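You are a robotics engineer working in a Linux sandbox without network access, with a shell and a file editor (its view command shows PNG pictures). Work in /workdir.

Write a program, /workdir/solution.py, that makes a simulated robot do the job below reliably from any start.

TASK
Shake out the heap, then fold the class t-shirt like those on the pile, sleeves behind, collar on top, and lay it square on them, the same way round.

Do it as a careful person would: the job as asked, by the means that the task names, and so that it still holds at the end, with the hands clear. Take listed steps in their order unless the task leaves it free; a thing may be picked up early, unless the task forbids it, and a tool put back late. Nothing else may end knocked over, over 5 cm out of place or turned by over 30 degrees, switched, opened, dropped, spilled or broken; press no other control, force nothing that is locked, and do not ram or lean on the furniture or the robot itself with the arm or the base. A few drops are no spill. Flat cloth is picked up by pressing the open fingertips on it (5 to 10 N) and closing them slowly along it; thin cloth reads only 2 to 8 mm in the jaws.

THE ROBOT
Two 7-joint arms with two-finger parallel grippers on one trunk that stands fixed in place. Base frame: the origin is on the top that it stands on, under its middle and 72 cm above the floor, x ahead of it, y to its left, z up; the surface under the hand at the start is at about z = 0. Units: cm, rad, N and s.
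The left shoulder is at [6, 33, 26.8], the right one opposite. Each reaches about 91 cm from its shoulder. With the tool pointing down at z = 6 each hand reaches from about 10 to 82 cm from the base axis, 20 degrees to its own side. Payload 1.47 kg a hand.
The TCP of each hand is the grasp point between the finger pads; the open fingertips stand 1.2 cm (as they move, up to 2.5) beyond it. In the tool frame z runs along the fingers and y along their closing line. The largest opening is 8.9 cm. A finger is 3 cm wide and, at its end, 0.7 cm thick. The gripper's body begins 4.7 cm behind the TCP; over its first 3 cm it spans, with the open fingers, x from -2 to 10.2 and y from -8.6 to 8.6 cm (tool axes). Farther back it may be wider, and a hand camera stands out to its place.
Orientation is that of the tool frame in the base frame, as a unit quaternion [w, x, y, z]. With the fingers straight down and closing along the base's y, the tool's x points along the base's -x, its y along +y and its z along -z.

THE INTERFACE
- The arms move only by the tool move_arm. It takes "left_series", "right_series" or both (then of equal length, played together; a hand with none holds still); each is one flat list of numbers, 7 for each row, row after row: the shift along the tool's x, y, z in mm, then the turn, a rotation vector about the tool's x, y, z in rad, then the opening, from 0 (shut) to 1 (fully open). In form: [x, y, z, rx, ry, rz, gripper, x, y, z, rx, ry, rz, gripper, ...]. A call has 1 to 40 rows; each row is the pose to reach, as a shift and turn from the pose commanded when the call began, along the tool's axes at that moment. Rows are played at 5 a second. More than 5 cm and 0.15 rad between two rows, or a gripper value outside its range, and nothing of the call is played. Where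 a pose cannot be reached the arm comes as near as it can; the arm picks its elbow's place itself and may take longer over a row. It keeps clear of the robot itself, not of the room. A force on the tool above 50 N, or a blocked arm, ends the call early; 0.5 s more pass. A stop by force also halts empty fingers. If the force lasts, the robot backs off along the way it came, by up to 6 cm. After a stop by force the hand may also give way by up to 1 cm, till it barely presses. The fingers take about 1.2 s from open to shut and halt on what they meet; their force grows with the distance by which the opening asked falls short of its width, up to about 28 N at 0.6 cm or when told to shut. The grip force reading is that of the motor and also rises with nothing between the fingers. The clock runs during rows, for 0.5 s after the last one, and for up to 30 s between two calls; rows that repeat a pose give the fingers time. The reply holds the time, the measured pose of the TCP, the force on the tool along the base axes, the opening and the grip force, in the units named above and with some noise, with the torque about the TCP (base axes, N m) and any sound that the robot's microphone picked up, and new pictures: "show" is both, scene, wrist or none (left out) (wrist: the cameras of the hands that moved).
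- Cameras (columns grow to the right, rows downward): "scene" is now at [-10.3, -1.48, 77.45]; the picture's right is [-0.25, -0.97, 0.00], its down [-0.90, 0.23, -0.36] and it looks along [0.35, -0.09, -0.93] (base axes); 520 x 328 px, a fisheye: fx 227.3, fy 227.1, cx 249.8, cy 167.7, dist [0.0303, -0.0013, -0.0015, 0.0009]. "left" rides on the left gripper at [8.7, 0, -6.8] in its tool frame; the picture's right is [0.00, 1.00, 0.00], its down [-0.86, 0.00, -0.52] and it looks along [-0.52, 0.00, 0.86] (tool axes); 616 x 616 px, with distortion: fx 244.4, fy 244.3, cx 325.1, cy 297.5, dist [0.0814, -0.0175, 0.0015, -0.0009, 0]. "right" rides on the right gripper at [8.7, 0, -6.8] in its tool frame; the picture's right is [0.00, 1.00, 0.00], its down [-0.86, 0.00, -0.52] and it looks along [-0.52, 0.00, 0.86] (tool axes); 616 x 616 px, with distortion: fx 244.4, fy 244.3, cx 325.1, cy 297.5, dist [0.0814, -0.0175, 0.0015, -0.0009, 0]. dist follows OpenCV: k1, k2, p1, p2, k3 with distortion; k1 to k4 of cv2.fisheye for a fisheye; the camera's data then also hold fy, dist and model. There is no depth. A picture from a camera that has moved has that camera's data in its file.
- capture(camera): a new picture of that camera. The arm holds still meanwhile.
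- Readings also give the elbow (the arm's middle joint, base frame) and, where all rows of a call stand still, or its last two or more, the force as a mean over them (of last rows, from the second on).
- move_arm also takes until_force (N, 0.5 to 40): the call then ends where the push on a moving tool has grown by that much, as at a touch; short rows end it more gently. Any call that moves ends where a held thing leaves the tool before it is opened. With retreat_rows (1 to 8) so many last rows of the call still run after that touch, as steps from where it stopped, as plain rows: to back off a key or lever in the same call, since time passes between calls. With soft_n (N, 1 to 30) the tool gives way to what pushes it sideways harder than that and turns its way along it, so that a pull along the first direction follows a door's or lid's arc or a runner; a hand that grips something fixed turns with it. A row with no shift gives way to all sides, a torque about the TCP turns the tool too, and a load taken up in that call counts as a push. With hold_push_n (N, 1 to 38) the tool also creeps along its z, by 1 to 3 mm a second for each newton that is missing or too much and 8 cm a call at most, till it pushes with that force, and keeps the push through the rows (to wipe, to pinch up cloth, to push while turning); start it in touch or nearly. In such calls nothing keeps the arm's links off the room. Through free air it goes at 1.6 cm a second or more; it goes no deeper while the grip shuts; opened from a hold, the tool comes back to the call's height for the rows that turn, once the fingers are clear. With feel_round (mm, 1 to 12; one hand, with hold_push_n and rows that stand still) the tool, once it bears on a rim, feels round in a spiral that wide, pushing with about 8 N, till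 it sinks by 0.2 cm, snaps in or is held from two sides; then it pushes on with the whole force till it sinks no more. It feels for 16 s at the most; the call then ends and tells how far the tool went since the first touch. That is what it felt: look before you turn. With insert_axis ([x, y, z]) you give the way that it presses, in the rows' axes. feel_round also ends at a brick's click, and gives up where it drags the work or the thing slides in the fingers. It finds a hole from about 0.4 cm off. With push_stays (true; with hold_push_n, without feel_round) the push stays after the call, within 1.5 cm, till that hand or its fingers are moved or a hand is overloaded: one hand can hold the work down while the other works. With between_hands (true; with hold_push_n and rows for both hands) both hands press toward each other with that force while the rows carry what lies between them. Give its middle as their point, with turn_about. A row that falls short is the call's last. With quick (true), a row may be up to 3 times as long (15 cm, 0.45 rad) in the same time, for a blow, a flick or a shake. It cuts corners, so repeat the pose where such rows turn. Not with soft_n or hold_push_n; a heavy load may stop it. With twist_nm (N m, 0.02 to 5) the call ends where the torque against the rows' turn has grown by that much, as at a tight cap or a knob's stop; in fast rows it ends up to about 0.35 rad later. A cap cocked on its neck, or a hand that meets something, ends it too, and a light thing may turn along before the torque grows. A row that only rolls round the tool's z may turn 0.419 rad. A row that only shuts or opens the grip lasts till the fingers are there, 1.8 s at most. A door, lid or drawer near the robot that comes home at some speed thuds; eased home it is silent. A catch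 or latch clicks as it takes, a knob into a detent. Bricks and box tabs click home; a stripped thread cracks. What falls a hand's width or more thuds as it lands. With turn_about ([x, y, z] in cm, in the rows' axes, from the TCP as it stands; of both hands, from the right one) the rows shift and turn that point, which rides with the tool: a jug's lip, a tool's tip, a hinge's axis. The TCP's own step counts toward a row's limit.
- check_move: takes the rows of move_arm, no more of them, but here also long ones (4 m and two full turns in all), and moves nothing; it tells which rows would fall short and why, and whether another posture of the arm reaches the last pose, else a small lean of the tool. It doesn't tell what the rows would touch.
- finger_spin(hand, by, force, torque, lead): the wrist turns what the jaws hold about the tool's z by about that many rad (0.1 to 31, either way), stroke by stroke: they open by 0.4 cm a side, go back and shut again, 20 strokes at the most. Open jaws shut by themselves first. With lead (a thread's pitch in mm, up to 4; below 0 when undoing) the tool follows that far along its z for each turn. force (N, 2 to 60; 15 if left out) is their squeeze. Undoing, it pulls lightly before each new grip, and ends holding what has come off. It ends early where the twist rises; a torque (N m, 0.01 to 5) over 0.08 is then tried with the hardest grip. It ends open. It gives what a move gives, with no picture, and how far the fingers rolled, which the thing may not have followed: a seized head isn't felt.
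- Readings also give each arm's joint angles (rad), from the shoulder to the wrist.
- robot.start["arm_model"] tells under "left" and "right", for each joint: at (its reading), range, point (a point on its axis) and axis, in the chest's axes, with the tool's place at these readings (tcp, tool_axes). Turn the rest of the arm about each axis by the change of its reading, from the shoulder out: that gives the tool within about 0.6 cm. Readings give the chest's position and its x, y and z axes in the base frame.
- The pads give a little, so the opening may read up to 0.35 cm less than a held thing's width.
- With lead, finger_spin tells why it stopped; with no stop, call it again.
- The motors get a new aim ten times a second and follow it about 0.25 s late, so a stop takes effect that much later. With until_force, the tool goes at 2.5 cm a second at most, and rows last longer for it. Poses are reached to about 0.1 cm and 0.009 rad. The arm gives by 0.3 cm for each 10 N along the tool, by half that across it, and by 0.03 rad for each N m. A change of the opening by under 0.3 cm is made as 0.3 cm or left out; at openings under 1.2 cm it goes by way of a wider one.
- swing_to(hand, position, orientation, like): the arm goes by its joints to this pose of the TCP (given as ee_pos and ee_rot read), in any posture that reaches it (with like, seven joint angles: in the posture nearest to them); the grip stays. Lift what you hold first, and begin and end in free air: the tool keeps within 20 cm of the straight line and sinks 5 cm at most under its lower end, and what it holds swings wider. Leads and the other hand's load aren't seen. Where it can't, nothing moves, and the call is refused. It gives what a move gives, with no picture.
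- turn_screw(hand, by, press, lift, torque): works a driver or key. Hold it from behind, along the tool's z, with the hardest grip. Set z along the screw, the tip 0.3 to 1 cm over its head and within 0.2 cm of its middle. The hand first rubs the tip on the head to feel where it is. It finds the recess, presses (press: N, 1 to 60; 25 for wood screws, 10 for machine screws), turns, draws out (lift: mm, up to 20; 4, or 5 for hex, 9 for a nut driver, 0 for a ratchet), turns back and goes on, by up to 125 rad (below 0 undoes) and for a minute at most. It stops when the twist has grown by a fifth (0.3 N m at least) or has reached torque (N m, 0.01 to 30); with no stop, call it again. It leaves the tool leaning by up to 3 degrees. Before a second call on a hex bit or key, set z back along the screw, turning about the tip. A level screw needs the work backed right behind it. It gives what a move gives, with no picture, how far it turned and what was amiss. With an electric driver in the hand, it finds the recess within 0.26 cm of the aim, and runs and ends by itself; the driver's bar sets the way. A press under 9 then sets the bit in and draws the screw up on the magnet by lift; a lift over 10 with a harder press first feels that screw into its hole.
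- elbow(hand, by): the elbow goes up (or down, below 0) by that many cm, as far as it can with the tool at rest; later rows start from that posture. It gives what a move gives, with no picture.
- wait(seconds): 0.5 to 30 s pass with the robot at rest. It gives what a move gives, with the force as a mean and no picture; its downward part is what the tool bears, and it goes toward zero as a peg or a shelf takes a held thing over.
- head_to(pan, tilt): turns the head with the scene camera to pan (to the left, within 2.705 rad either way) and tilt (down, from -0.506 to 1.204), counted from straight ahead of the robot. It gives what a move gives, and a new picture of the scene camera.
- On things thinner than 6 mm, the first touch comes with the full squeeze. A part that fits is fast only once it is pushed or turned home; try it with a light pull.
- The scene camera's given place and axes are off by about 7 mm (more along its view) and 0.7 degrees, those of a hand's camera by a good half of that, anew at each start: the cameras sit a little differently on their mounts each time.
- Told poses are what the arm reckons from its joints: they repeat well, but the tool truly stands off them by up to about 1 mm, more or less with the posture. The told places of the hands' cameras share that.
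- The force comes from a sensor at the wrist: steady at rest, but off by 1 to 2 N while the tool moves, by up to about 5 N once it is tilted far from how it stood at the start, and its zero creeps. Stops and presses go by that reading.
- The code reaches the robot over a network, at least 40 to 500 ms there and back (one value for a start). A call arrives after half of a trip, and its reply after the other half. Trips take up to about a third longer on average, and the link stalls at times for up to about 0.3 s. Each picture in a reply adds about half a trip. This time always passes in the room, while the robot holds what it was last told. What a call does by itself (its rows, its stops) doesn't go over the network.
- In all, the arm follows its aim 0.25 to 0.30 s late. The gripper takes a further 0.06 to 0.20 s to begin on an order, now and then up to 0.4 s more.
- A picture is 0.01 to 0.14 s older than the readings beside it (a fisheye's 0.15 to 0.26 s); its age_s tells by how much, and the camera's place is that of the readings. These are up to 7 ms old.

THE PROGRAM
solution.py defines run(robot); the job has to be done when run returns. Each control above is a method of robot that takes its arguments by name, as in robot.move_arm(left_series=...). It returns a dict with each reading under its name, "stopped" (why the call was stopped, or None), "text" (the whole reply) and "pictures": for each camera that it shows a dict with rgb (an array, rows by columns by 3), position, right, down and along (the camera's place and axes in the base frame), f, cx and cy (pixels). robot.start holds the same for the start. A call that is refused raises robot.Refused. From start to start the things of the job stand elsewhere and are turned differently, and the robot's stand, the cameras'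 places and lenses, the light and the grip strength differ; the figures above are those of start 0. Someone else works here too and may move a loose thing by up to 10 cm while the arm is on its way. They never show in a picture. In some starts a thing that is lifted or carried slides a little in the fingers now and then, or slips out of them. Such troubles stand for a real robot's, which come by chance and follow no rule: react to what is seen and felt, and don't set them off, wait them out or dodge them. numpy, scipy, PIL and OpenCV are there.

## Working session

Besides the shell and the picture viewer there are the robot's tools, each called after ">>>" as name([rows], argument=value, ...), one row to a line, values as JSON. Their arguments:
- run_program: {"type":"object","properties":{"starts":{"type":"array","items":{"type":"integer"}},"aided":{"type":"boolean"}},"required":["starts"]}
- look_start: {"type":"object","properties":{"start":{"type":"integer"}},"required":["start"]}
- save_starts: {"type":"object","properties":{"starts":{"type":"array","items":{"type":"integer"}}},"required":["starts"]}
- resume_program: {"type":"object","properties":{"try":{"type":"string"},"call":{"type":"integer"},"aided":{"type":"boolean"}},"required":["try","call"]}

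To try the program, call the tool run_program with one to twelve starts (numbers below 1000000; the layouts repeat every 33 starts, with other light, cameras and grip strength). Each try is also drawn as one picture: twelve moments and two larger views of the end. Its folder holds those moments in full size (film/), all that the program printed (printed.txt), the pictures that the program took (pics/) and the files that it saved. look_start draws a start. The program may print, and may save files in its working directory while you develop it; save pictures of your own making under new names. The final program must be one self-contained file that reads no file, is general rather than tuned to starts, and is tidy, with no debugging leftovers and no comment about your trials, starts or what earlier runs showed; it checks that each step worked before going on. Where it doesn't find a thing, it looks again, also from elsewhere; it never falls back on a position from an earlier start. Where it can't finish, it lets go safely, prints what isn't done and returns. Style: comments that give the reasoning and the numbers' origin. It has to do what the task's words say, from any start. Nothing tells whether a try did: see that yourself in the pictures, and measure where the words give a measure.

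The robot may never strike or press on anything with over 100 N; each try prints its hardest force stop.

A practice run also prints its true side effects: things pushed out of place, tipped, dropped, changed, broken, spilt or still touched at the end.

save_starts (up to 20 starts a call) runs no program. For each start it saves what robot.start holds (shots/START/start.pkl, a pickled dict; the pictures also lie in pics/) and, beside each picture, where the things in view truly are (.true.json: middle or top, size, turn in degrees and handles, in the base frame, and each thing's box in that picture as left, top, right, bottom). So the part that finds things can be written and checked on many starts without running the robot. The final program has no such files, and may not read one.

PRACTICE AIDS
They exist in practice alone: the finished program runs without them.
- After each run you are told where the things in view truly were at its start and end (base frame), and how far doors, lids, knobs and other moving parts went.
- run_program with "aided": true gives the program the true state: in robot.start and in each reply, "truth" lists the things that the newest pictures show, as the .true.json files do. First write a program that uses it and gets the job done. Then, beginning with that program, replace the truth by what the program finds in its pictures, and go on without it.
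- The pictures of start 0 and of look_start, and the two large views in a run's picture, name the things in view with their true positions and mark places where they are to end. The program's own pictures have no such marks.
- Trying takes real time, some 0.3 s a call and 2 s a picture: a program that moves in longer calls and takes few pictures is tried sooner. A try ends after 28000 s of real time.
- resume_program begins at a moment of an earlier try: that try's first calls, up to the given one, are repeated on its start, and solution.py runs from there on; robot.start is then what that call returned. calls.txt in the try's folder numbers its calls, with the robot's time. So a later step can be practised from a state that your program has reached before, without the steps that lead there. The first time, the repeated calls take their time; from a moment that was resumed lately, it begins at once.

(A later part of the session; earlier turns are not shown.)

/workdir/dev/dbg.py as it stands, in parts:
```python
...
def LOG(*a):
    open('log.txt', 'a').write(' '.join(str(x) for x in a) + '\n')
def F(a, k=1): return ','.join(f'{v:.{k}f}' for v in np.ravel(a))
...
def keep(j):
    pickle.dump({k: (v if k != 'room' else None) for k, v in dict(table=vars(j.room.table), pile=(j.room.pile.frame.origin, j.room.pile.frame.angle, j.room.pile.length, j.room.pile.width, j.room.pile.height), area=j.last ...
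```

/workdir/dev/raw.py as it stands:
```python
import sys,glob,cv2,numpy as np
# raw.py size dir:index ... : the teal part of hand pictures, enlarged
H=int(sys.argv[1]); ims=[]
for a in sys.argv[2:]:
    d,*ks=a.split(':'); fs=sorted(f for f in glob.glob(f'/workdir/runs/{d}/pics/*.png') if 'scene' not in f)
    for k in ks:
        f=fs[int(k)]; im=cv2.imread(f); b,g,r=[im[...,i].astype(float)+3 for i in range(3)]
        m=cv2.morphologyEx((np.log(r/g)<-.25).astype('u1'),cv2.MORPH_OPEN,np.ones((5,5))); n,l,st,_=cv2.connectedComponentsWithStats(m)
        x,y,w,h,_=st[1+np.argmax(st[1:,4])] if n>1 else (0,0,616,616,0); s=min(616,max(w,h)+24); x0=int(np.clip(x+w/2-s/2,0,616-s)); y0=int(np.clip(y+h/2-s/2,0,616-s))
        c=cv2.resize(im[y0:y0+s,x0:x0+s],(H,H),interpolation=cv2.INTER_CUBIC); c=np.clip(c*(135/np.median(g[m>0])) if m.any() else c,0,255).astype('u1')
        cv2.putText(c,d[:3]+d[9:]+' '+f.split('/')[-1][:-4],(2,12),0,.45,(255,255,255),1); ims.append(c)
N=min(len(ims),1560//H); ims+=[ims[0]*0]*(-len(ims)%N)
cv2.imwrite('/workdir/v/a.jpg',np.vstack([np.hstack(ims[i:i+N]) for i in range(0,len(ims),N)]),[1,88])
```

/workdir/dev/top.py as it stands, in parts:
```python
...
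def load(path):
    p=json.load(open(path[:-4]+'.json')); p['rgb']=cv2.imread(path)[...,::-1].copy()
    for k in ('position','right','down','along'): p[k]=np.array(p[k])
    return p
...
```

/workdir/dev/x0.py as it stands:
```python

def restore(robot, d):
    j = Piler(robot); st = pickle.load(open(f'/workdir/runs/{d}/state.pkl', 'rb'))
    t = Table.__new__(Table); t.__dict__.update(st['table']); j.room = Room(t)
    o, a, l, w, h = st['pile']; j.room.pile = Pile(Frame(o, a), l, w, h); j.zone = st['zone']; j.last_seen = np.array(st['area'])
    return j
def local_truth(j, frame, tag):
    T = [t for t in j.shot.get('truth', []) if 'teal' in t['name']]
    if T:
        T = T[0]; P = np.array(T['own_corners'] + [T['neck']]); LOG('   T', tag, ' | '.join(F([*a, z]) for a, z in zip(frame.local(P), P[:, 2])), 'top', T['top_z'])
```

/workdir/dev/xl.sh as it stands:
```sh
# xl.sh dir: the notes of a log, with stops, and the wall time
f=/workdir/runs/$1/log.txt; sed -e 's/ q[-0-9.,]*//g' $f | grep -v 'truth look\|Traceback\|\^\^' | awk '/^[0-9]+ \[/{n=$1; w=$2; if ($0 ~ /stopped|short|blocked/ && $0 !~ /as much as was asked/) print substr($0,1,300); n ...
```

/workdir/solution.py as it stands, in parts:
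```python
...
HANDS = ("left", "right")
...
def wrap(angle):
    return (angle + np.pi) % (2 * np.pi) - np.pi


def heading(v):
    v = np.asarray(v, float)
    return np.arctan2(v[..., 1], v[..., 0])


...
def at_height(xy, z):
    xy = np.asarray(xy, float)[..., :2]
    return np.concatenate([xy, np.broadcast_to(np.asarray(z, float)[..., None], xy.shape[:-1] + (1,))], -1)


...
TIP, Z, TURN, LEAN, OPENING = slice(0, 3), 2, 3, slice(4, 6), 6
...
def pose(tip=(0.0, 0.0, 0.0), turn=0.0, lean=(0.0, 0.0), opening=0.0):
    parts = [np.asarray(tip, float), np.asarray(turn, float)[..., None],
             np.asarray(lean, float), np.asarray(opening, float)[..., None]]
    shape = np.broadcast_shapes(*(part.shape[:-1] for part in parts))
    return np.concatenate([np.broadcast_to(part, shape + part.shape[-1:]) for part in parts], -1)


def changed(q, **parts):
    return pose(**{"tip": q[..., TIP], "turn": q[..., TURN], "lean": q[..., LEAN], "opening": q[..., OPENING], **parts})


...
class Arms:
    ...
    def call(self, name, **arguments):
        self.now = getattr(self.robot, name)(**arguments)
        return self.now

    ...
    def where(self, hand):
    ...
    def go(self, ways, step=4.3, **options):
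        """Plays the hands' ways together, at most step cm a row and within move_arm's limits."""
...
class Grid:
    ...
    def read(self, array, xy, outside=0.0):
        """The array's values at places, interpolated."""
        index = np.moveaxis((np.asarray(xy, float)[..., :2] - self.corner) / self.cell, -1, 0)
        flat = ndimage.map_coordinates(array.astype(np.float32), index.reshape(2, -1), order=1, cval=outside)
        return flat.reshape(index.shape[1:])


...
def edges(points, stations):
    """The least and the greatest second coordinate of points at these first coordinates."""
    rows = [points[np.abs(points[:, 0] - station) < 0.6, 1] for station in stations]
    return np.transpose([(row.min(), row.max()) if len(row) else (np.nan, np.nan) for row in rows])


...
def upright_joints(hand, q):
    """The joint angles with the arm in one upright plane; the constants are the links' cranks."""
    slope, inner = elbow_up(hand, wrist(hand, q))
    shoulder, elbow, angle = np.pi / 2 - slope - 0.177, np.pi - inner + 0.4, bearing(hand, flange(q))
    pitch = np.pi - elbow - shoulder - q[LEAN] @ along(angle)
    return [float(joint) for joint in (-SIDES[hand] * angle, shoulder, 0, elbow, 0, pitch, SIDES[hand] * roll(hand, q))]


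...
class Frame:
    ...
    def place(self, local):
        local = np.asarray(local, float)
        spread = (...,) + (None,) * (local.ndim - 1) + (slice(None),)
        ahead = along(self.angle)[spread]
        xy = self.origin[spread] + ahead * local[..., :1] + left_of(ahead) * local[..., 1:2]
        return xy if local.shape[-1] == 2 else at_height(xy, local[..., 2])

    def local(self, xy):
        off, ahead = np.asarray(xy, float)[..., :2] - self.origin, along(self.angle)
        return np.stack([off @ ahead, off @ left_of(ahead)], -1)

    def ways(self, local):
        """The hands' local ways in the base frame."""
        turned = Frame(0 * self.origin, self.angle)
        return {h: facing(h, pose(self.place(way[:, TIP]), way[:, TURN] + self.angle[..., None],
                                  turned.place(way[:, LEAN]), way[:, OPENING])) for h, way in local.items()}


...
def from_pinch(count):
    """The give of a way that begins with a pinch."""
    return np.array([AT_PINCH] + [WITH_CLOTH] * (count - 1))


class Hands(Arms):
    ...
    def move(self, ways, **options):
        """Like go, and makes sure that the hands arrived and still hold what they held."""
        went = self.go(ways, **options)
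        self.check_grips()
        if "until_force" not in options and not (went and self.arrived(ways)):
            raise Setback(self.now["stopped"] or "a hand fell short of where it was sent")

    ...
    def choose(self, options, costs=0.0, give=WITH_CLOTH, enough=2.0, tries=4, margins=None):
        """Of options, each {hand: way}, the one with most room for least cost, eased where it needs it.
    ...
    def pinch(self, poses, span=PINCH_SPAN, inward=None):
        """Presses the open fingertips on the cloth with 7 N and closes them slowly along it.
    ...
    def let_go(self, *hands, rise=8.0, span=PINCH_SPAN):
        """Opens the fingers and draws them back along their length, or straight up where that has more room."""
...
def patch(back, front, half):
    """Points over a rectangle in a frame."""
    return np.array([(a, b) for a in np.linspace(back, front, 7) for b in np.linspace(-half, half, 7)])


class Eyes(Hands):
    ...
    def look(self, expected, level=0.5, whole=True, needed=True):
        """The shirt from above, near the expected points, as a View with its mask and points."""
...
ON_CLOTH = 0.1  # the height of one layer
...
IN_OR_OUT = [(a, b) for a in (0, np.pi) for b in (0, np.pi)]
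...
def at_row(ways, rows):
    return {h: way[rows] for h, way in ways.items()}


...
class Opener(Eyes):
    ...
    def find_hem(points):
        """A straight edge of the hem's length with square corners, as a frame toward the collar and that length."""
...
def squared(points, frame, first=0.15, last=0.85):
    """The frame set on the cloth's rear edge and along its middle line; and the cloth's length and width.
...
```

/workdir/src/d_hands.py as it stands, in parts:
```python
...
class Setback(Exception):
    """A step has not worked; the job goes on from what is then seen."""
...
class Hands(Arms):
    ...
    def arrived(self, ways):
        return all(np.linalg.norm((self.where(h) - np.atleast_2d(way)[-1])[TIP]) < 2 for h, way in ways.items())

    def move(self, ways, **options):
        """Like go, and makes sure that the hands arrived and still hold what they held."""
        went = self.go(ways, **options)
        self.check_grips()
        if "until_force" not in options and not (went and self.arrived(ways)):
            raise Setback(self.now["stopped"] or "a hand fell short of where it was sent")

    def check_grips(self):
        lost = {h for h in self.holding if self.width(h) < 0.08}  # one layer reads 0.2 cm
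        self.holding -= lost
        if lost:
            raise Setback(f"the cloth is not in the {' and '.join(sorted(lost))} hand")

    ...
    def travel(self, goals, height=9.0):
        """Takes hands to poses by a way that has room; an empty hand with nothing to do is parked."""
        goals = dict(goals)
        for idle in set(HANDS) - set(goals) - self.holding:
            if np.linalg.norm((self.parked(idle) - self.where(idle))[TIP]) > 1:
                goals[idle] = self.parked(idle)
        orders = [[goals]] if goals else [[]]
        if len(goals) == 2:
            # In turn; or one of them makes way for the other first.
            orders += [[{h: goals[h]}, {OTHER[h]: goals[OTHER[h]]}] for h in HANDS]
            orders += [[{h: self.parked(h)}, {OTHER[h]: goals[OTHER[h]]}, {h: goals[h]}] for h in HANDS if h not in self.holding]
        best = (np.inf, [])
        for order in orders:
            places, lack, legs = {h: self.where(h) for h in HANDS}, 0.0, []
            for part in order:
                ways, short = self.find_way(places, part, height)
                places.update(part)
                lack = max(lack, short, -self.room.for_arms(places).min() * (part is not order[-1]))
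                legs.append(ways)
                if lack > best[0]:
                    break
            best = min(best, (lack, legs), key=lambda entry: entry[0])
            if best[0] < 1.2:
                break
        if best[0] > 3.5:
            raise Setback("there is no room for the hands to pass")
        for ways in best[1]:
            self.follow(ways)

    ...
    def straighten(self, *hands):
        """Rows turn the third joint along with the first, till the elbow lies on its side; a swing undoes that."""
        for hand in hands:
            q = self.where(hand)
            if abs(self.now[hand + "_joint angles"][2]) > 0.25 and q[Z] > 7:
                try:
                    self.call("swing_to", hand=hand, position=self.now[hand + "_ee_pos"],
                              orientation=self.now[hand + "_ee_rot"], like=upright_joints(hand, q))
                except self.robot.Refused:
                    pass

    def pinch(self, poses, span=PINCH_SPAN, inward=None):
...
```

```bash
cd /workdir; sed -e 's/ q[-0-9.,]*//g' runs/014_start34/log.txt | cut -c1-230 | tail -42; python3 dev/raw.py 520 014_start34:-3:-2:-1
```

```text
26 [155 t=265.1 c=2] follow<travel L 36.6,-2.9,20.0,-0.8,0.3,-0.3 w3.72 F-0 R 31.3,-24.9,24.8,-0.5,0.3,-0.3 w3.72 F0  
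27 [156 t=266.7 c=2] straighten<follow L 36.6,-2.9,20.0,-0.8,0.3,-0.3 w3.72 F-0 R 31.3,-24.9,24.8,-0.5,0.3,-0.3 w3.72 F0  
28 [158 t=269.6 c=2] straighten<follow L 36.6,-2.9,20.0,-0.8,0.3,-0.3 w3.72 F-0 R 31.3,-24.9,24.8,-0.5,0.3,-0.3 w3.72 F0  
29 [159 t=271.8 c=2] follow<travel L 27.5,-5.0,33.0,-0.8,-0.0,-0.0 w3.12 F-1 R 29.4,-37.8,43.0,-0.2,0.0,0.0 w3.0 F-0  
30 [161 t=273.7 c=2] straighten<follow L 27.5,-5.0,33.0,-0.8,-0.0,-0.0 w3.12 F-1 R 29.5,-37.8,43.0,-0.2,0.0,-0.0 w3.0 F-0  
   truth look own [[20.6, -24.6, 3.0], [11.7, -18.4, 2.6], [36.3, 4.1, 1.5], [39.4, 0.2, 2.0]] neck [43.5, 6.2, 0.2] open 0.41 top 3.9 corners [[47.9, 3.4, 1.6], [41.1, 11.1, 0.4], [9.2, -16.6, 1.1], [18.4, -26.9, 1.1]]
   T side -5.4,8.1,-6.5,8.2,-6.5,7.8,-6.3,7.4,-5.9,7.0 1.9,-5.9,3.0 | 0.1,4.8,2.6 | 33.4,3.1,1.5 | 32.8,-1.9,2.0 | 39.9,-0.6,0.2 top 3.9
   strip 41.6,14.1 41.5,40.9
   F2 0 1.0 left lean 0.22,0.28 right lean 0.31,0.40
32 [165 t=278.0 c=2] follow<travel L 39.6,10.4,8.8,-0.8,0.2,-0.2 w3.41 F-1 R 45.5,3.0,9.0,-0.8,-0.2,0.2 w3.31 F0  
33 [166 t=279.3 c=2] straighten<follow L 39.7,10.0,9.0,-0.8,0.2,-0.2 w3.41 F1 R 45.5,2.9,8.9,-0.8,-0.2,0.2 w3.31 F-1  
34 [168 t=280.7 c=2] follow<travel L 39.6,10.0,0.5,-0.8,0.2,-0.2 w3.41 F2 R 45.4,2.9,0.3,-0.8,-0.2,0.2 w3.31 F-3  
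35 [240 t=297.3 c=2] pinch<both L 39.7,10.0,0.2,-0.8,0.2,-0.2 w0.0 F5 R 45.5,3.0,0.1,-0.8,-0.2,0.2 w0.48 F6  
36 [255 t=300.2 c=2] let_go<pinch L 38.9,10.3,5.9,-0.8,0.2,-0.1 w3.0 F-0 R 45.0,3.7,0.2,-0.8,-0.2,0.2 w0.44 F5  
37 [265 t=302.0 c=2] follow<travel L 40.2,7.4,3.2,-0.8,0.2,-0.2 w4.49 F40 R 45.0,3.6,0.0,-0.8,-0.2,0.2 w0.44 F-0  
Traceback (most recent call last):
  File "solution.py", line 1538, in run
    try: f(robot)
         ~^^^^^^^
  File "solution.py", line 1604, in run
    view, *packet = fold_f2(j, view, frame)
                    ~~~~~~~^^^^^^^^^^^^^^^^
  File "solution.py", line 1580, in fold_f2
    ways = both(j, frame, [(ws, (a + np.pi / 2, b + np.pi / 2)) for a, b in IN_OR_OUT], 3.5, frame.place([20, 0]), tag='F2')
  File "solution.py", line 1572, in both
    j.pinch(at_row(ways, 0), span, inward); LOG('   held', F([j.width(h) for h in ways], 2))
    ~~~~~~~^^^^^^^^^^^^^^^^^^^^^^^^^^^^^^^
  File "solution.py", line 1513, in wrapper
    r = o(self, *a, **k); f(self, r, *a); return r
  File "solution.py", line 796, in pinch
    self.travel({h: changed(q + pose(0.3 * UP), opening=span) for h, in poses.items()})
    ~~~~~~~~~~~^^^^^^^^^^^^^^^^^^^^^^^^^^^^^^^^^^^^^^^^^^^^^^^^^^^^^^^^^^^^^^^^^^^^^^^^^^
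  File "solution.py", line 764, in travel
    self.follow(ways)
    ~~~~~~~~~~~^^^^^^
  File "solution.py", line 775, in follow
    self.move({h: way[first + 1:stop + 1] for h, way in ways.items()}, step=8,uick=True)
    ~~~~~~~~~^^^^^^^^^^^^^^^^^^^^^^^^^^^^^^^^^^^^^^^^^^^^^^^^^^^^^^^^^^^^^^^^^^^^^^^^^^^^^
  File "solution.py", line 628, in move
    raise Setback(self.now["stopped"] or "a hand fell short of where it was sent")
<run_path>.Setback: a hand fell short of where it was sent
```

View /workdir/v/a.jpg

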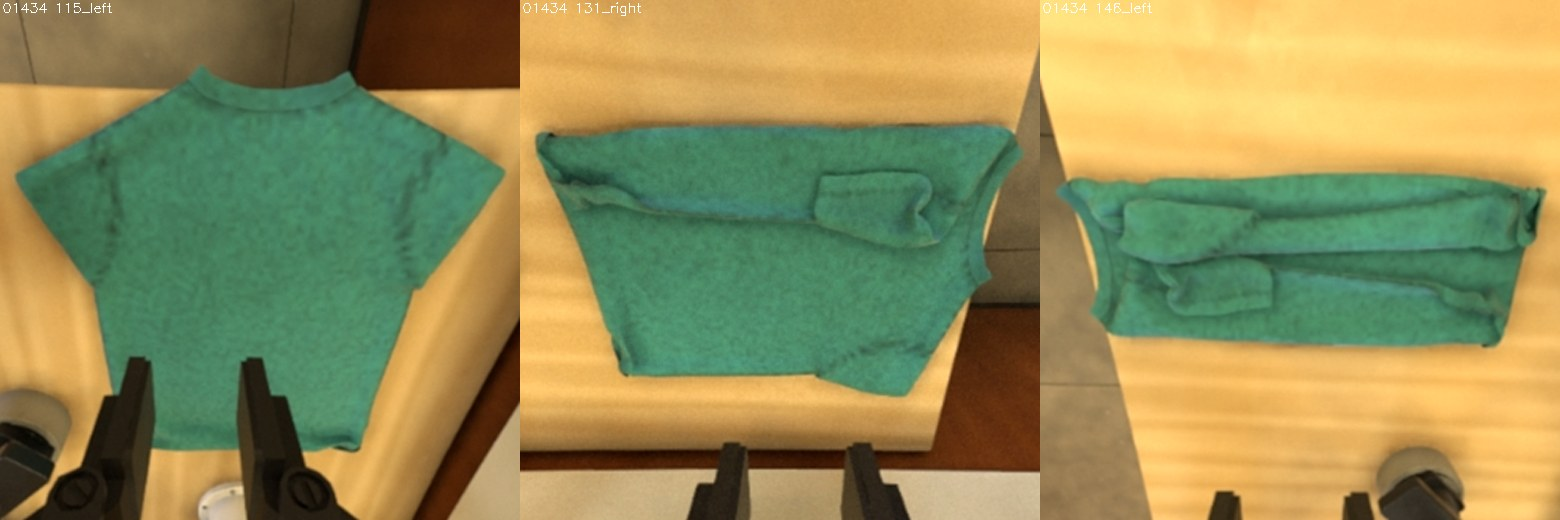

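```bash
cd /workdir; sed -e 's/ q[-0-9.,]*//g' runs/014_start34/log.txt | grep -v 'follow\|straighten' | cut -c1-200 | head -24; python3 - <<'P'
import cv2,glob,numpy as np
fs=sorted(glob.glob('/workdir/runs/014_start34/v0*.png')); ims=[cv2.resize(cv2.imread(f),(512,512),interpolation=cv2.INTER_CUBIC) for f in fs]
cv2.imwrite('/workdir/v/a.jpg',np.hstack(ims))
P
ls runs/014_start34/film
```

```text
   truth look own [[27.5, -32.1, 1.3], [5.2, -11.6, 0.1], [28.7, 14.9, 0.1], [50.2, -7.4, 0.1]] neck [44.1, 7.0, 0.2] open 0.88 top 2.0 corners [[53.7, -10.6, 1.4], [25.2, 16.9, 1.3], [4.4, -11.2, 0.4
   T flat 41.3,31.0 1.4,-16.1,1.3 | 0.3,14.2,0.1 | 35.7,16.1,0.1 | 34.9,-14.9,0.1 | 40.9,-0.4,0.2 top 2.0
   room both lr 0 0.3 lean0 0.29
   side 0 0.3 left lean 0.04,0.87 right lean 0.29,1.00
11 [50 t=224.2 c=1] pinch<both L 24.2,15.5,-0.1,2.1,-0.0,-0.0 w0.36 F7 R 5.5,-8.7,0.1,2.4,-0.2,0.2 w0.4 F6  
   held 0.36,0.40
12 [69 t=228.4 c=1] run<run L 36.4,3.5,2.0,2.1,-0.7,0.5 w0.33 F-0 R 13.0,-16.2,1.8,2.4,-0.7,0.7 w0.4 F-1  
13 [77 t=230.4 c=1] let_go<run L 36.3,3.6,10.0,2.1,-0.7,0.5 w4.04 F-0 R 12.9,-16.2,9.8,2.4,-0.7,0.7 w4.0 F-1  
   truth look own [[27.5, -32.3, 1.2], [11.7, -18.8, 2.5], [36.5, 4.5, 1.6], [49.8, -7.4, 0.1]] neck [42.8, 7.3, 0.2] open 0.67 top 3.9 corners [[40.1, 12.1, 0.4], [9.1, -17.3, 1.0], [26.9, -32.5, 0.4
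   T side -15.6,7.2,-15.7,8.0,-15.6,8.1,-18.1,8.1,-17.2,8.0 1.3,-16.2,1.2 | -0.2,4.5,2.5 | 33.8,3.2,1.6 | 34.6,-14.6,0.1 | 40.2,0.7,0.2 top 3.9
   room both lr 0 0.2 lean0 0.41
   side 0 0.2 left lean 0.41,0.80 right lean 0.23,0.80
23 [128 t=256.9 c=2] pinch<both L 51.7,-11.6,0.1,-0.8,0.3,-0.3 w0.6 F7 R 28.6,-31.2,-0.0,-0.8,0.2,-0.2 w0.52 F7  
   held 0.60,0.52
24 [144 t=260.2 c=2] run<run L 41.1,-0.7,1.3,-0.8,0.6,-0.6 w0.52 F2 R 20.3,-23.7,1.6,-0.8,0.6,-0.6 w0.52 F1  
25 [153 t=262.3 c=2] let_go<run L 41.1,-0.5,9.3,-0.8,0.6,-0.5 w4.0 F-0 R 20.4,-23.7,9.6,-0.8,0.6,-0.6 w4.0 F1  
   truth look own [[20.6, -24.6, 3.0], [11.7, -18.4, 2.6], [36.3, 4.1, 1.5], [39.4, 0.2, 2.0]] neck [43.5, 6.2, 0.2] open 0.41 top 3.9 corners [[47.9, 3.4, 1.6], [41.1, 11.1, 0.4], [9.2, -16.6, 1.1], 
   T side -5.4,8.1,-6.5,8.2,-6.5,7.8,-6.3,7.4,-5.9,7.0 1.9,-5.9,3.0 | 0.1,4.8,2.6 | 33.4,3.1,1.5 | 32.8,-1.9,2.0 | 39.9,-0.6,0.2 top 3.9
   strip 41.6,14.1 41.5,40.9
   F2 0 1.0 left lean 0.22,0.28 right lean 0.31,0.40
35 [240 t=297.3 c=2] pinch<both L 39.7,10.0,0.2,-0.8,0.2,-0.2 w0.0 F5 R 45.5,3.0,0.1,-0.8,-0.2,0.2 w0.48 F6  
36 [255 t=300.2 c=2] let_go<pinch L 38.9,10.3,5.9,-0.8,0.2,-0.1 w3.0 F-0 R 45.0,3.7,0.2,-0.8,-0.2,0.2 w0.44 F5  
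Traceback (most recent call last):
  File "solution.py", line 1538, in run
00_198s.png
01_209s.png
02_209s.png
03_224s.png
04_237s.png
05_237s.png
06_257s.png
07_257s.png
08_272s.png
09_297s.png
10_297s.png
11_302s.png
```

View /workdir/v/a.jpg

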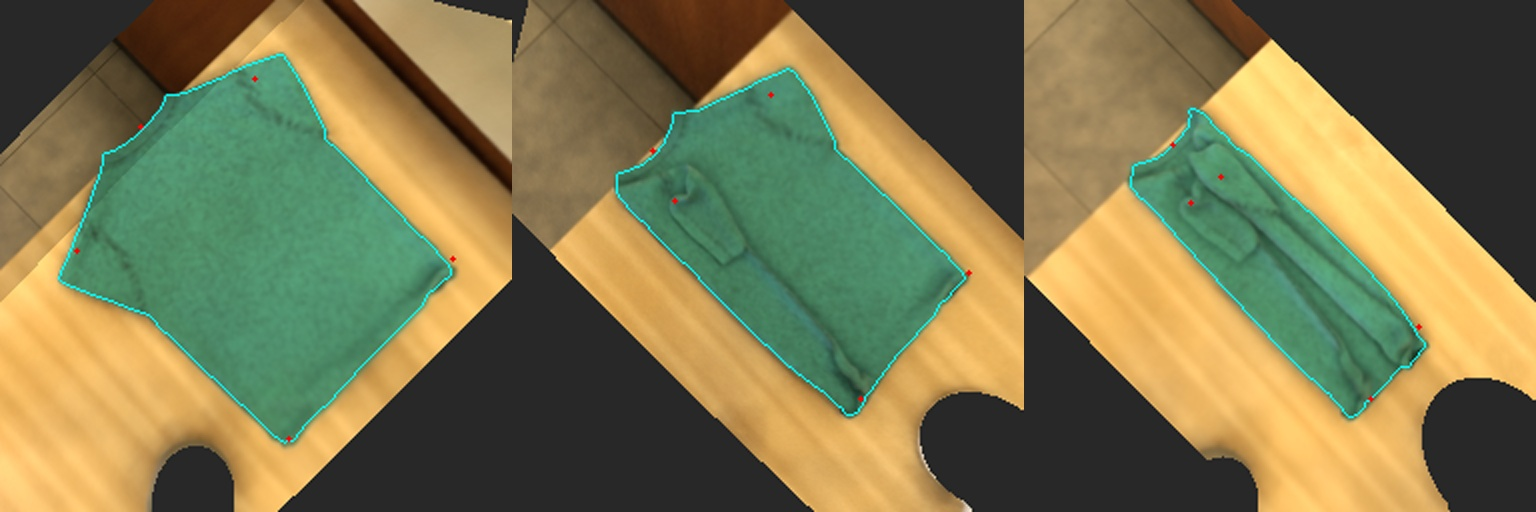

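```bash
cd /workdir; cp dev/x1.py dev/x1_flap.py; cat > dev/x1.py <<'E'

def tuck(start, inward, high, pitch, over, land=.9):
    """pinch at start; rise inward; come back"""
    t = np.r_[0, .25, .5, .75, 1, .8, .6, .4, .25, .12, 0]
    back = high * t - over * np.r_[0, 0, 0, 0, 0, .1, .2, .4, .6, .8, 1]
    z = np.maximum(high * t, np.r_[ON_CLOTH, [land] * 10]) + np.r_[[0] * 8, .2, .4, 0]
    lean = pitch * np.r_[0, 0, 0, 0, 0, .3, .6, .9, 1, 1, 1]
    return pose(at_height(np.add(start, np.outer(back, inward)), z), heading(inward) + np.pi / 2, np.outer(lean, inward))
def both(j, frame, ws, span, inward, tag=''):
    options = [frame.ways({h: changed(w, turn=w[:, TURN] + t) for h, w, t in zip(hs, ws, ts)}) for hs in (HANDS, HANDS[::-1]) for ts in IN_OR_OUT]
    n = len(options[0]['left']); k, ways, room = j.choose(options, 0, from_pinch(n), enough=1.5)
    LOG('   ' + tag, k, F(room), *[f'{h} lean {F(np.linalg.norm(w[[0, -1], LEAN], axis=1), 2)}' for h, w in ways.items()])
    j.pinch(at_row(ways, 0), span, None); LOG('   held', F([j.width(h) for h in ways], 2))
    return ways
def do(j, ways, span, top=5):
    j.move(at_row(ways, slice(1, top)), step=3); j.move(at_row(ways, [top - 1] * 3), show='both'); j.move(at_row(ways, slice(top, None)), step=2); j.let_go(*ways, span=span)
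def relay(j, pk, length, width):
    ws = [tuck((1.5, s * (width / 2 - 2.2)), np.array([1., 0]), 23.5, .3, 3) for s in (1, -1)]
    do(j, both(j, pk, ws, 4.0, None, 'T3'), 4)
    view = j.look(pk.place(patch(0, 22, 10)), level=1.5); p2, length, width = squared(view.points, pk)
    local_truth(j, p2, 'relaid ' + F([length, width]) + ' at ' + F(pk.local(p2.origin)) + ' ' + F(np.degrees(wrap(p2.angle - pk.angle))))
@guarded
def run(robot):
    j = restore(robot, '010_start34')
    view = j.look(j.last_seen); frame, length, width = squared(view.points, j.find_hem(view.points)[0], .08, .5); local_truth(j, frame, 'flat ' + F([length, width]))
    for s, pitch in ((1, .5), (-1, .25)):
        loc = frame.local(view.points); r, l = edges(loc, [3, 5, 7, length - 9, length - 7, length - 6])
        bs = [9.7, 9.7] if s > 0 else [np.mean(l[:3]) - 19.4, np.mean(l[3:]) - 19.4]
        top = edges(loc[:, ::-1], [bs[1] + s * 1.7])[1][0]; LOG('   pinch', F(bs), F(top))
        ws = [tuck((a, b), np.array([0., -s]), 13.5, pitch, .7) for a, b in zip((2.0, top - 1.7), bs)]
        do(j, both(j, frame, ws, 3.5, None, 'side'), 3.5)
        view = j.look(frame.place(patch(0, length, 16)), level=.8); local_truth(j, frame, 'side ' + F(edges(frame.local(view.points), [2, 10, 20, 30, 36]).T))
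    frame, length, width = squared(view.points, frame); fold = length - 23.2
    r, l = np.mean(edges(frame.local(view.points), fold + np.array([-1., 0, 1])), 1); LOG('   strip', F([length, width, r, l]))
    ws = [tuck((fold, b), np.array([1., 0]), fold + .5, .3, 1.5) for b in (l - 2.2, r + 2.2)]
    do(j, both(j, frame, ws, 4.0, None, 'half'), 4)
    view = j.look(frame.place(patch(fold, length, 10)), level=1.5); pk, length, width = squared(view.points, frame)
    local_truth(j, pk, 'packet ' + F([length, width]) + ' fold at ' + F(frame.local(pk.origin)[0] - fold)); keep(j)
    relay(j, pk, length, width)
E
cat src/*.py dev/dbg.py dev/x0.py dev/x1.py > solution.py; python3 -c "import ast;ast.parse(open('solution.py').read())"
```

```text
(no output)
```

>>> resume_program(try="010_start34", call=83, aided=true)

```text
start 34: the program ran to its end; ended at 239 s after 17 calls; force stops 0; side effects: none; picture: runs/015_start34/film.png
truly, at the start (base frame, cm): teal class t-shirt middle [20.2, 1.6, 3.2], its own corners (two of the hem, then the upper outer ends) [[14.1, 6.7, 0.1], [20.0, 2.3, 0.1], [17.2, -9.0, 0.1], [21.4, 11.0, 0.1]], the middle of its top edge [24.9, -5.7, 0.5], 21% lying open
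truly, at the end (base frame, cm): teal class t-shirt middle [30.6, -6.9, 0.6], its own corners (two of the hem, then the upper outer ends) [[26.5, -31.1, 1.2], [8.5, -16.0, 1.1], [39.4, 1.0, 0.2], [49.2, -6.2, 0.1]], the middle of its top edge [42.3, 8.8, 0.2], 73% lying open; folded class t-shirt middle [-26.2, -18.1, 5.2], turned -139.0 degrees; folded class t-shirt middle [-26.4, -18.4, 3.1], turned -138.0 degrees
```

```bash
cd /workdir; sh dev/xl.sh 015_start34; ls runs/015_start34/pics | grep png | tr '\n' ' '
```

```text
@5 T flat 41.3,31.1 1.4,-16.1,1.3 | 0.3,14.2,0.1 | 35.7,16.1,0.1 | 34.9,-14.9,0.1 | 40.9,-0.4,0.2 top 2.0
@5 pinch 9.7,9.7 38.7
@5 side 4 1.4 right lean 0.01,0.37 left lean 0.00,0.50
@12 held 0.44,0.40
17 [185 t=238.8 c=1] follow<travel L 31.4,0.2,29.7,-0.4,0.1,-0.1 w3.16 F-0 R -14.3,-22.3,39.8,2.5,0.0,-0.0 w3.2 F-0 left hand out of reach, approached as far as the arm can: row 9 (row 9: joint 1 at its end (1 is at the shoulder); short by 3.3 cm and 0.209 rad)
@17 File "solution.py", line 1538, in run
@17 try: f(robot)
@17 File "solution.py", line 1591, in run
@17 view = j.look(frame.place(patch(0, length, 16)), level=.8); local_truth(j, frame, 'side ' + F(edges(frame.local(view.points), [2, 10, 20, 30, 36]).T))
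@17 File "solution.py", line 1513, in wrapper
@17 r = o(self, *a, **k); f(self, r, *a); return r
@17 File "solution.py", line 889, in look
@17 sights.append((self.photograph(hand,), self.in_the_way(OTHER[hand])))
@17 File "solution.py", line 879, in photograph
@17 self.travel({hand:})
@17 File "solution.py", line 764, in travel
@17 self.follow(ways)
@17 File "solution.py", line 775, in follow
@17 self.move({h: way[first + 1:stop + 1] for h, way in ways.items()}, step=8,uick=True)
@17 File "solution.py", line 628, in move
@17 raise Setback(self.now["stopped"] or "a hand fell short of where it was sent")
@17 <run_path>.Setback: a hand fell short of where it was sent
@17 
[185
110_left.png 113_left.png 116_left.png 126_left.png 126_right.png 126_scene.png 
```

```bash
cd /workdir; tail -32 runs/015_start34/log.txt | head -14 | cut -c1-260; cat > dev/cat.py <<'E'
import sys,cv2,numpy as np
# cat.py height files... -> v/a.jpg
H=int(sys.argv[1]); ims=[cv2.imread(f) for f in sys.argv[2:]]; ims=[cv2.resize(i,(i.shape[1]*H//i.shape[0],H),interpolation=cv2.INTER_AREA if i.shape[0]>H else cv2.INTER_CUBIC) for i in ims]
rows=[[]]
for i in ims:
    if sum(x.shape[1] for x in rows[-1])+i.shape[1]>1570: rows.append([])
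    rows[-1].append(i)
rows=[np.hstack(r) for r in rows]; W=max(r.shape[1] for r in rows)
cv2.imwrite('/workdir/v/a.jpg',np.vstack([np.pad(r,((0,0),(0,W-r.shape[1]),(0,0))) for r in rows]),[1,88])
E
d=runs/015_start34; ls $d/film; python3 dev/cat.py 400 $d/pics/126_left.png $d/pics/126_right.png $d/film/11*
```

```text
11 [33 t=218.2 c=1] follow<travel L 34.2,11.3,0.4,0.8,0.0,-0.0 w3.56 F-0 q0.7,0.0,-0.0,2.7,0.0,0.4,1.4 R 9.5,-13.5,0.4,0.8,-0.0,-0.0 w3.31 F-0 q2.2,-1.1,-1.3,3.1,-1.3,1.1,1.4  
12 [95 t=225.8 c=1] pinch<both L 34.3,11.2,-0.0,0.8,0.0,-0.0 w0.4 F8 q0.7,0.1,-0.0,2.7,-0.0,0.4,1.5 R 9.6,-13.5,0.1,0.8,-0.0,-0.0 w0.44 F7 q2.2,-1.1,-1.4,3.1,-1.3,1.1,1.4  
   held 0.44,0.40
13 [121 t=228.3 c=1] do<run L 43.6,1.9,13.0,0.8,-0.0,-0.0 w0.36 F-1 q0.7,0.1,-0.0,2.1,0.0,0.9,1.5 R 19.2,-23.2,13.3,0.8,0.0,0.0 w0.4 F-0 q1.6,-1.7,-0.7,3.0,-0.8,1.8,0.7  
14 [140 t=229.7 c=1] do<run L 43.7,1.8,13.5,0.8,-0.0,-0.0 w0.36 F-1 q0.7,0.1,-0.0,2.1,0.0,0.9,1.5 R 19.1,-22.9,13.6,0.8,0.0,0.0 w0.4 F-0 q1.6,-1.7,-0.7,3.0,-0.8,1.8,0.7  
15 [172 t=233.5 c=1] do<run L 33.7,12.0,1.0,0.8,0.4,-0.4 w0.36 F-0 q2.4,-0.3,-1.6,3.0,0.5,-0.5,0.9 R 9.1,-12.9,1.0,0.8,0.3,-0.2 w0.4 F0 q2.5,-0.4,-0.9,2.9,-0.8,0.9,1.5  
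16 [182 t=236.2 c=1] let_go<do L 33.7,12.0,9.0,0.8,0.4,-0.4 w3.48 F-0 q1.8,-0.5,-0.8,2.8,1.9,-0.4,-0.4 R 9.1,-13.0,9.0,0.8,0.3,-0.2 w3.48 F0 q2.4,-0.7,-0.7,2.8,-0.7,1.3,1.4  
17 [185 t=238.8 c=1] follow<travel L 31.4,0.2,29.7,-0.4,0.1,-0.1 w3.16 F-0 q3.1,-0.6,-1.5,1.6,2.4,-1.5,-1.9 R -14.3,-22.3,39.8,2.5,0.0,-0.0 w3.2 F-0 q2.6,-0.7,0.0,2.1,0.0,1.8,0.1  left hand out of reach, approached as far as the arm can: row 9 (row 9: joint 1 
Traceback (most recent call last):
  File "solution.py", line 1538, in run
    try: f(robot)
         ~^^^^^^^
  File "solution.py", line 1591, in run
    view = j.look(frame.place(patch(0, length, 16)), level=.8); local_truth(j, frame, 'side ' + F(edges(frame.local(view.points), [2, 10, 20, 30, 36]).T))
00_198s.png
01_198s.png
02_210s.png
03_210s.png
04_210s.png
05_226s.png
06_226s.png
07_230s.png
08_230s.png
09_230s.png
10_239s.png
11_239s.png
```

View /workdir/v/a.jpg

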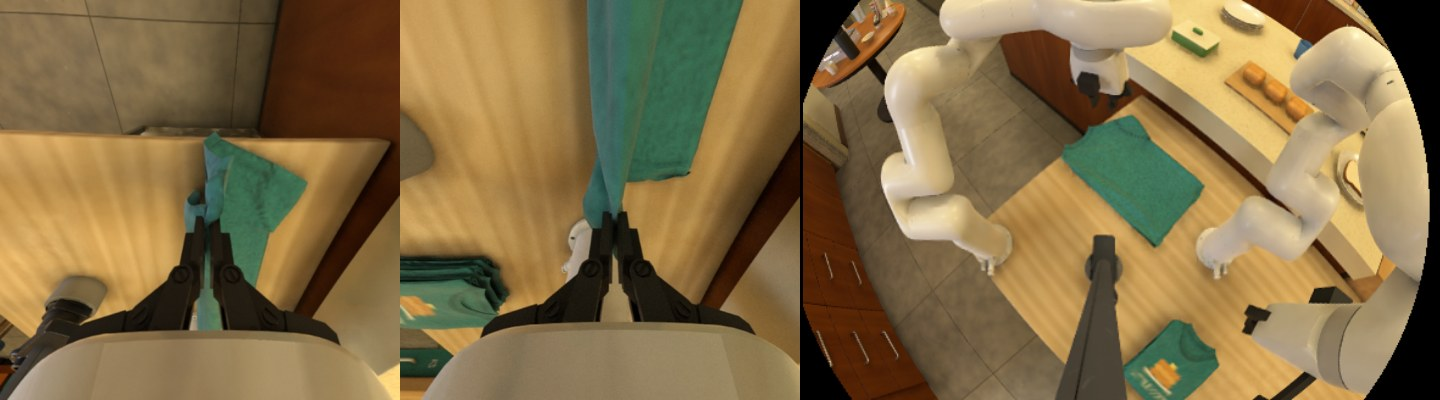

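```bash
cd /workdir; python3 - <<'E'
p='src/d_hands.py'; s=open(p).read()
s=s.replace('''        orders = [[goals]] if goals else [[]]
''','''        self.straighten(*goals)
        orders = [[goals]] if goals else [[]]
''')
s=s.replace('''        self.check_grips()
        if "until_force" not in options and not (went and self.arrived(ways)):
            raise Setback(self.now["stopped"] or "a hand fell short of where it was sent")
''','''        if went and not self.arrived(ways) and self.straighten(*ways):  # a joint was at its end
            went = self.go({h: np.atleast_2d(way)[-1] for h, way in ways.items()}, **options)
        self.check_grips()
        if "until_force" not in options and not (went and self.arrived(ways)):
            raise Setback(self.now["stopped"] or "a hand fell short of where it was sent")
''')
s=s.replace('''        for hand in hands:
            q = self.where(hand)
            if abs(self.now[hand + "_joint angles"][2]) > 0.25 and q[Z] > 7:
                try:
                    self.call("swing_to", hand=hand, position=self.now[hand + "_ee_pos"],
                              orientation=self.now[hand + "_ee_rot"], like=upright_joints(hand, q))
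                except self.robot.Refused:
                    pass
''','''        swung = False
        for hand in hands:
            q, joints = self.where(hand), self.now[hand + "_joint angles"]
            if (abs(joints[2]) > 0.25 or abs(joints[4]) > 1.5) and q[Z] > 7:
                try:
                    self.call("swing_to", hand=hand, position=self.now[hand + "_ee_pos"],
                              orientation=self.now[hand + "_ee_rot"], like=upright_joints(hand, q))
                    swung = True
                except self.robot.Refused:
                    pass
        return swung
''')
open(p,'w').write(s)
E
sed -i "s/j.move(at_row(ways, \[top - 1\] \* 3), show='both')/j.move(at_row(ways, [top - 1] * 3), show='both' if span == 4 else 'none')/" dev/x1.py
cat src/*.py dev/dbg.py dev/x0.py dev/x1.py > solution.py
```

```text
(no output)
```

>>> resume_program(try="010_start34", call=83, aided=true)

```text
start 34: the program ran to its end; ended at 297 s after 42 calls; force stops 1, the hardest at 61 N; side effects: none; picture: runs/016_start34/film.png
truly, at the start (base frame, cm): teal class t-shirt middle [20.2, 1.6, 3.2], its own corners (two of the hem, then the upper outer ends) [[14.1, 6.7, 0.1], [20.0, 2.3, 0.1], [17.2, -9.0, 0.1], [21.4, 11.0, 0.1]], the middle of its top edge [24.9, -5.7, 0.5], 21% lying open
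truly, at the end (base frame, cm): teal class t-shirt middle [30.0, -6.4, 0.8], its own corners (two of the hem, then the upper outer ends) [[17.9, -23.5, 0.1], [9.2, -17.1, 0.8], [39.3, 0.4, 0.1], [39.7, -2.6, 0.1]], the middle of its top edge [44.4, 6.7, 0.2], 56% lying open
```

```bash
cd /workdir; d=runs/016_start34; sh dev/xl.sh 016_start34 | grep -v File | head -20; grep '^[0-9]' $d/log.txt | tail -5 | cut -c1-330;  ls $d/pics | grep png | tr '\n' ' '; python3 dev/raw.py 520 016_start34:3:4:5
```

```text
@5 T flat 41.3,31.0 1.4,-16.1,1.3 | 0.3,14.2,0.1 | 35.7,16.1,0.1 | 34.9,-14.9,0.1 | 40.9,-0.4,0.2 top 2.0
@5 pinch 9.7,9.7 38.7
@5 side 4 1.4 right lean 0.01,0.37 left lean 0.00,0.50
@12 held 0.44,0.36
@20 T side -13.7,12.0,-13.9,11.7,-13.8,11.7,-16.5,11.8,-17.2,12.1 1.3,-14.8,1.2 | -0.8,8.6,1.1 | 33.2,-1.3,0.2 | 35.0,-13.7,0.1 | 40.8,1.8,0.2 top 2.7
@20 pinch -7.3,-7.4 39.3
@20 side 6 1.4 right lean 0.08,0.25 left lean 0.00,0.25
@28 held 0.40,0.40
@35 T side -8.9,10.2,-8.9,10.0,-8.8,10.3,-9.1,10.2,-9.5,10.3 0.8,-3.2,0.1 | -0.8,7.5,0.8 | 32.8,-1.7,0.1 | 31.0,-4.0,0.1 | 40.9,-0.9,0.2 top 2.7
@35 strip 42.6,19.1,-9.4,9.7
@35 half 3 1.5 left lean 0.00,0.30 right lean 0.00,0.30
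42 [344 t=297.3 c=2] follow<travel L 22.3,-3.6,7.5,-0.8,0.1,-0.1 w4.08 F-2 R 32.2,-14.3,3.6,-0.8,-0.0,-0.1 w4.08 F-2 stopped in row 3 (left hand): the force on the tool passed its limit at 61 N (the readings are from after the stop) (hand on the other arm); the comma 
@42 try: f(robot)
@42 do(j, both(j, frame, ws, 4.0, None, 'half'), 4)
@42 j.pinch(at_row(ways, 0), span, None); LOG(' held', F([j.width(h) for h in ways], 2))
@42 r = o(self, *a, **k); f(self, r, *a); return r
@42 self.travel({h: changed(q + pose(0.3 * UP), opening=span) for h, in poses.items()})
@42 self.follow(ways)
@42 self.move({h: way[first + 1:stop + 1] for h, way in ways.items()}, step=8,uick=True)
@42 raise Setback(self.now["stopped"] or "a hand fell short of where it was sent")
38 [336 t=289.1 c=2] straighten<follow L 20.3,22.1,34.1,-0.4,0.0,0.0 w3.48 F-0 q0.1,-1.1,0.2,2.4,0.2,1.8,-0.2 R 20.1,-21.8,30.4,0.4,-0.0,0.0 w3.48 F-0 q0.6,-1.0,0.0,2.5,0.0,1.7,0.3  
39 [339 t=291.9 c=2] follow<travel L 22.3,-2.1,8.6,-0.8,-0.0,-0.0 w4.08 F-2 q-0.2,-0.5,1.4,2.5,0.6,0.8,-0.1 R 33.2,-13.6,8.8,-0.8,-0.0,0.0 w4.08 F2 q0.1,-0.3,0.5,2.7,0.3,0.8,1.2  
40 [341 t=294.5 c=2] straighten<follow L 22.6,-3.7,10.8,-0.8,0.1,-0.1 w4.08 F33 q1.1,-0.2,0.1,2.6,-0.0,0.6,0.4 R 32.6,-13.7,7.4,-0.8,0.0,-0.1 w4.08 F-34 q0.1,-0.3,0.6,2.7,0.2,0.7,1.3  
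41 [342 t=296.1 c=2] straighten<follow L 22.4,-3.3,10.0,-0.8,0.1,-0.1 w4.08 F23 q1.1,-0.2,0.1,2.6,-0.0,0.6,0.4 R 32.4,-14.2,6.2,-0.8,-0.0,-0.1 w4.08 F-23 q0.6,-0.2,0.1,2.7,-0.1,0.7,1.5  
42 [344 t=297.3 c=2] follow<travel L 22.3,-3.6,7.5,-0.8,0.1,-0.1 w4.08 F-2 q1.1,-0.1,0.1,2.6,-0.0,0.5,0.4 R 32.2,-14.3,3.6,-0.8,-0.0,-0.1 w4.08 F-2 q0.6,-0.1,0.0,2.7,-0.1,0.6,1.5 stopped in row 3 (left hand): the force on the tool passed its limit at 61 N (the readings are from after the stop) (hand on the other arm); the comma 
110_left.png 113_left.png 116_left.png 134_left.png 152_right.png Traceback (most recent call last):
  File "/workdir/dev/raw.py", line 7, in <module>
    f=fs[int(k)]; im=cv2.imread(f); b,g,r=[im[...,i].astype(float)+3 for i in range(3)]
      ~~^^^^^^^^
IndexError: list index out of range
```

View /workdir/v/a.jpg

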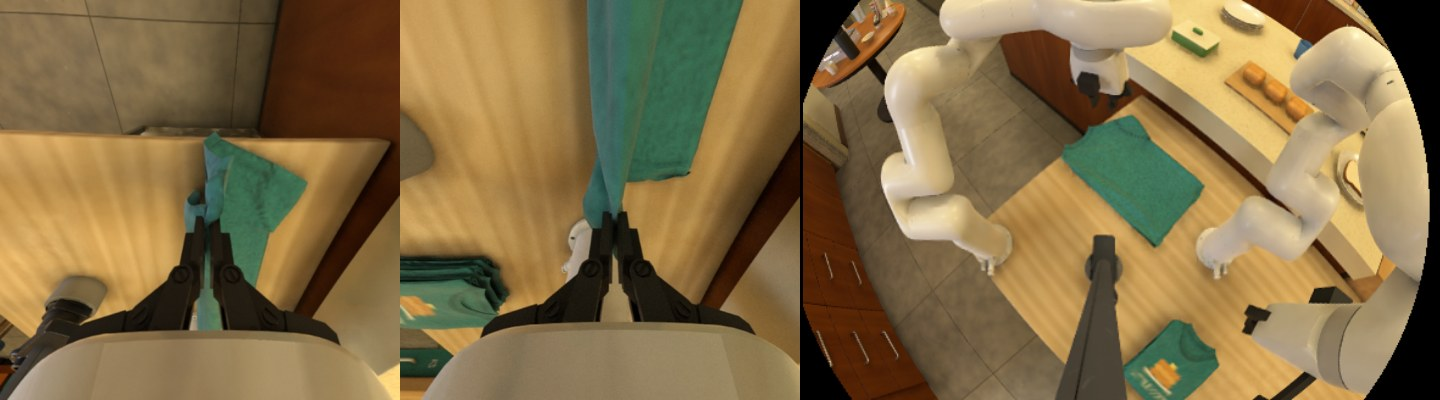

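```bash
cd /workdir; d=runs/016_start34; grep '^42' $d/log.txt | cut -c200-900; python3 dev/raw.py 420 016_start34:3:4; cp v/a.jpg v/b.jpg; python3 dev/cat.py 420 v/b.jpg $d/film/11*; python3 - <<'E'
import pickle
d=pickle.load(open('/workdir/shots/1/start.pkl','rb'))
print(d['arm_model']['right'])
E
```

```text
ft hand): the force on the tool passed its limit at 61 N (the readings are from after the stop) (hand on the other arm); the comma 
{'at': [0.6243, -0.15621, 0.07889, 1.96035, 0.01239, 1.3371, -2.44259], 'range': [[-3.05433, 3.05433], [-2.02458, 2.05949], [-3.05433, 3.05433], [-0.05236, 3.15905], [-3.05433, 3.05433], [-1.65806, 3.10669], [-3.05433, 3.05433]], 'point': [[6.0, -33.0, 0.0], [6.0, -33.0, 0.0], [2.3, -35.66, 28.95], [6.25, -32.31, 29.76], [33.07, -9.63, 29.36], [33.07, -9.63, 29.36], [38.88, -4.75, 19.66]], 'axis': [[0.0, 0.0, 1.0], [-0.5845, 0.8114, 0.0], [-0.1262, -0.0909, 0.9878], [-0.6458, 0.7634, -0.0122], [0.7445, 0.6261, -0.2318], [-0.6436, 0.7654, -0.0001], [-0.0001, -0.0003, -1.0]], 'slides': [False, False, False, False, False, False, False], 'tcp': [38.88, -4.75, 4.68], 'tool_axes': [[-1.0, -0.0002, 0.0001], [-0.0002, 1.0, -0.0003], [-0.0001, -0.0003, -1.0]]}
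```

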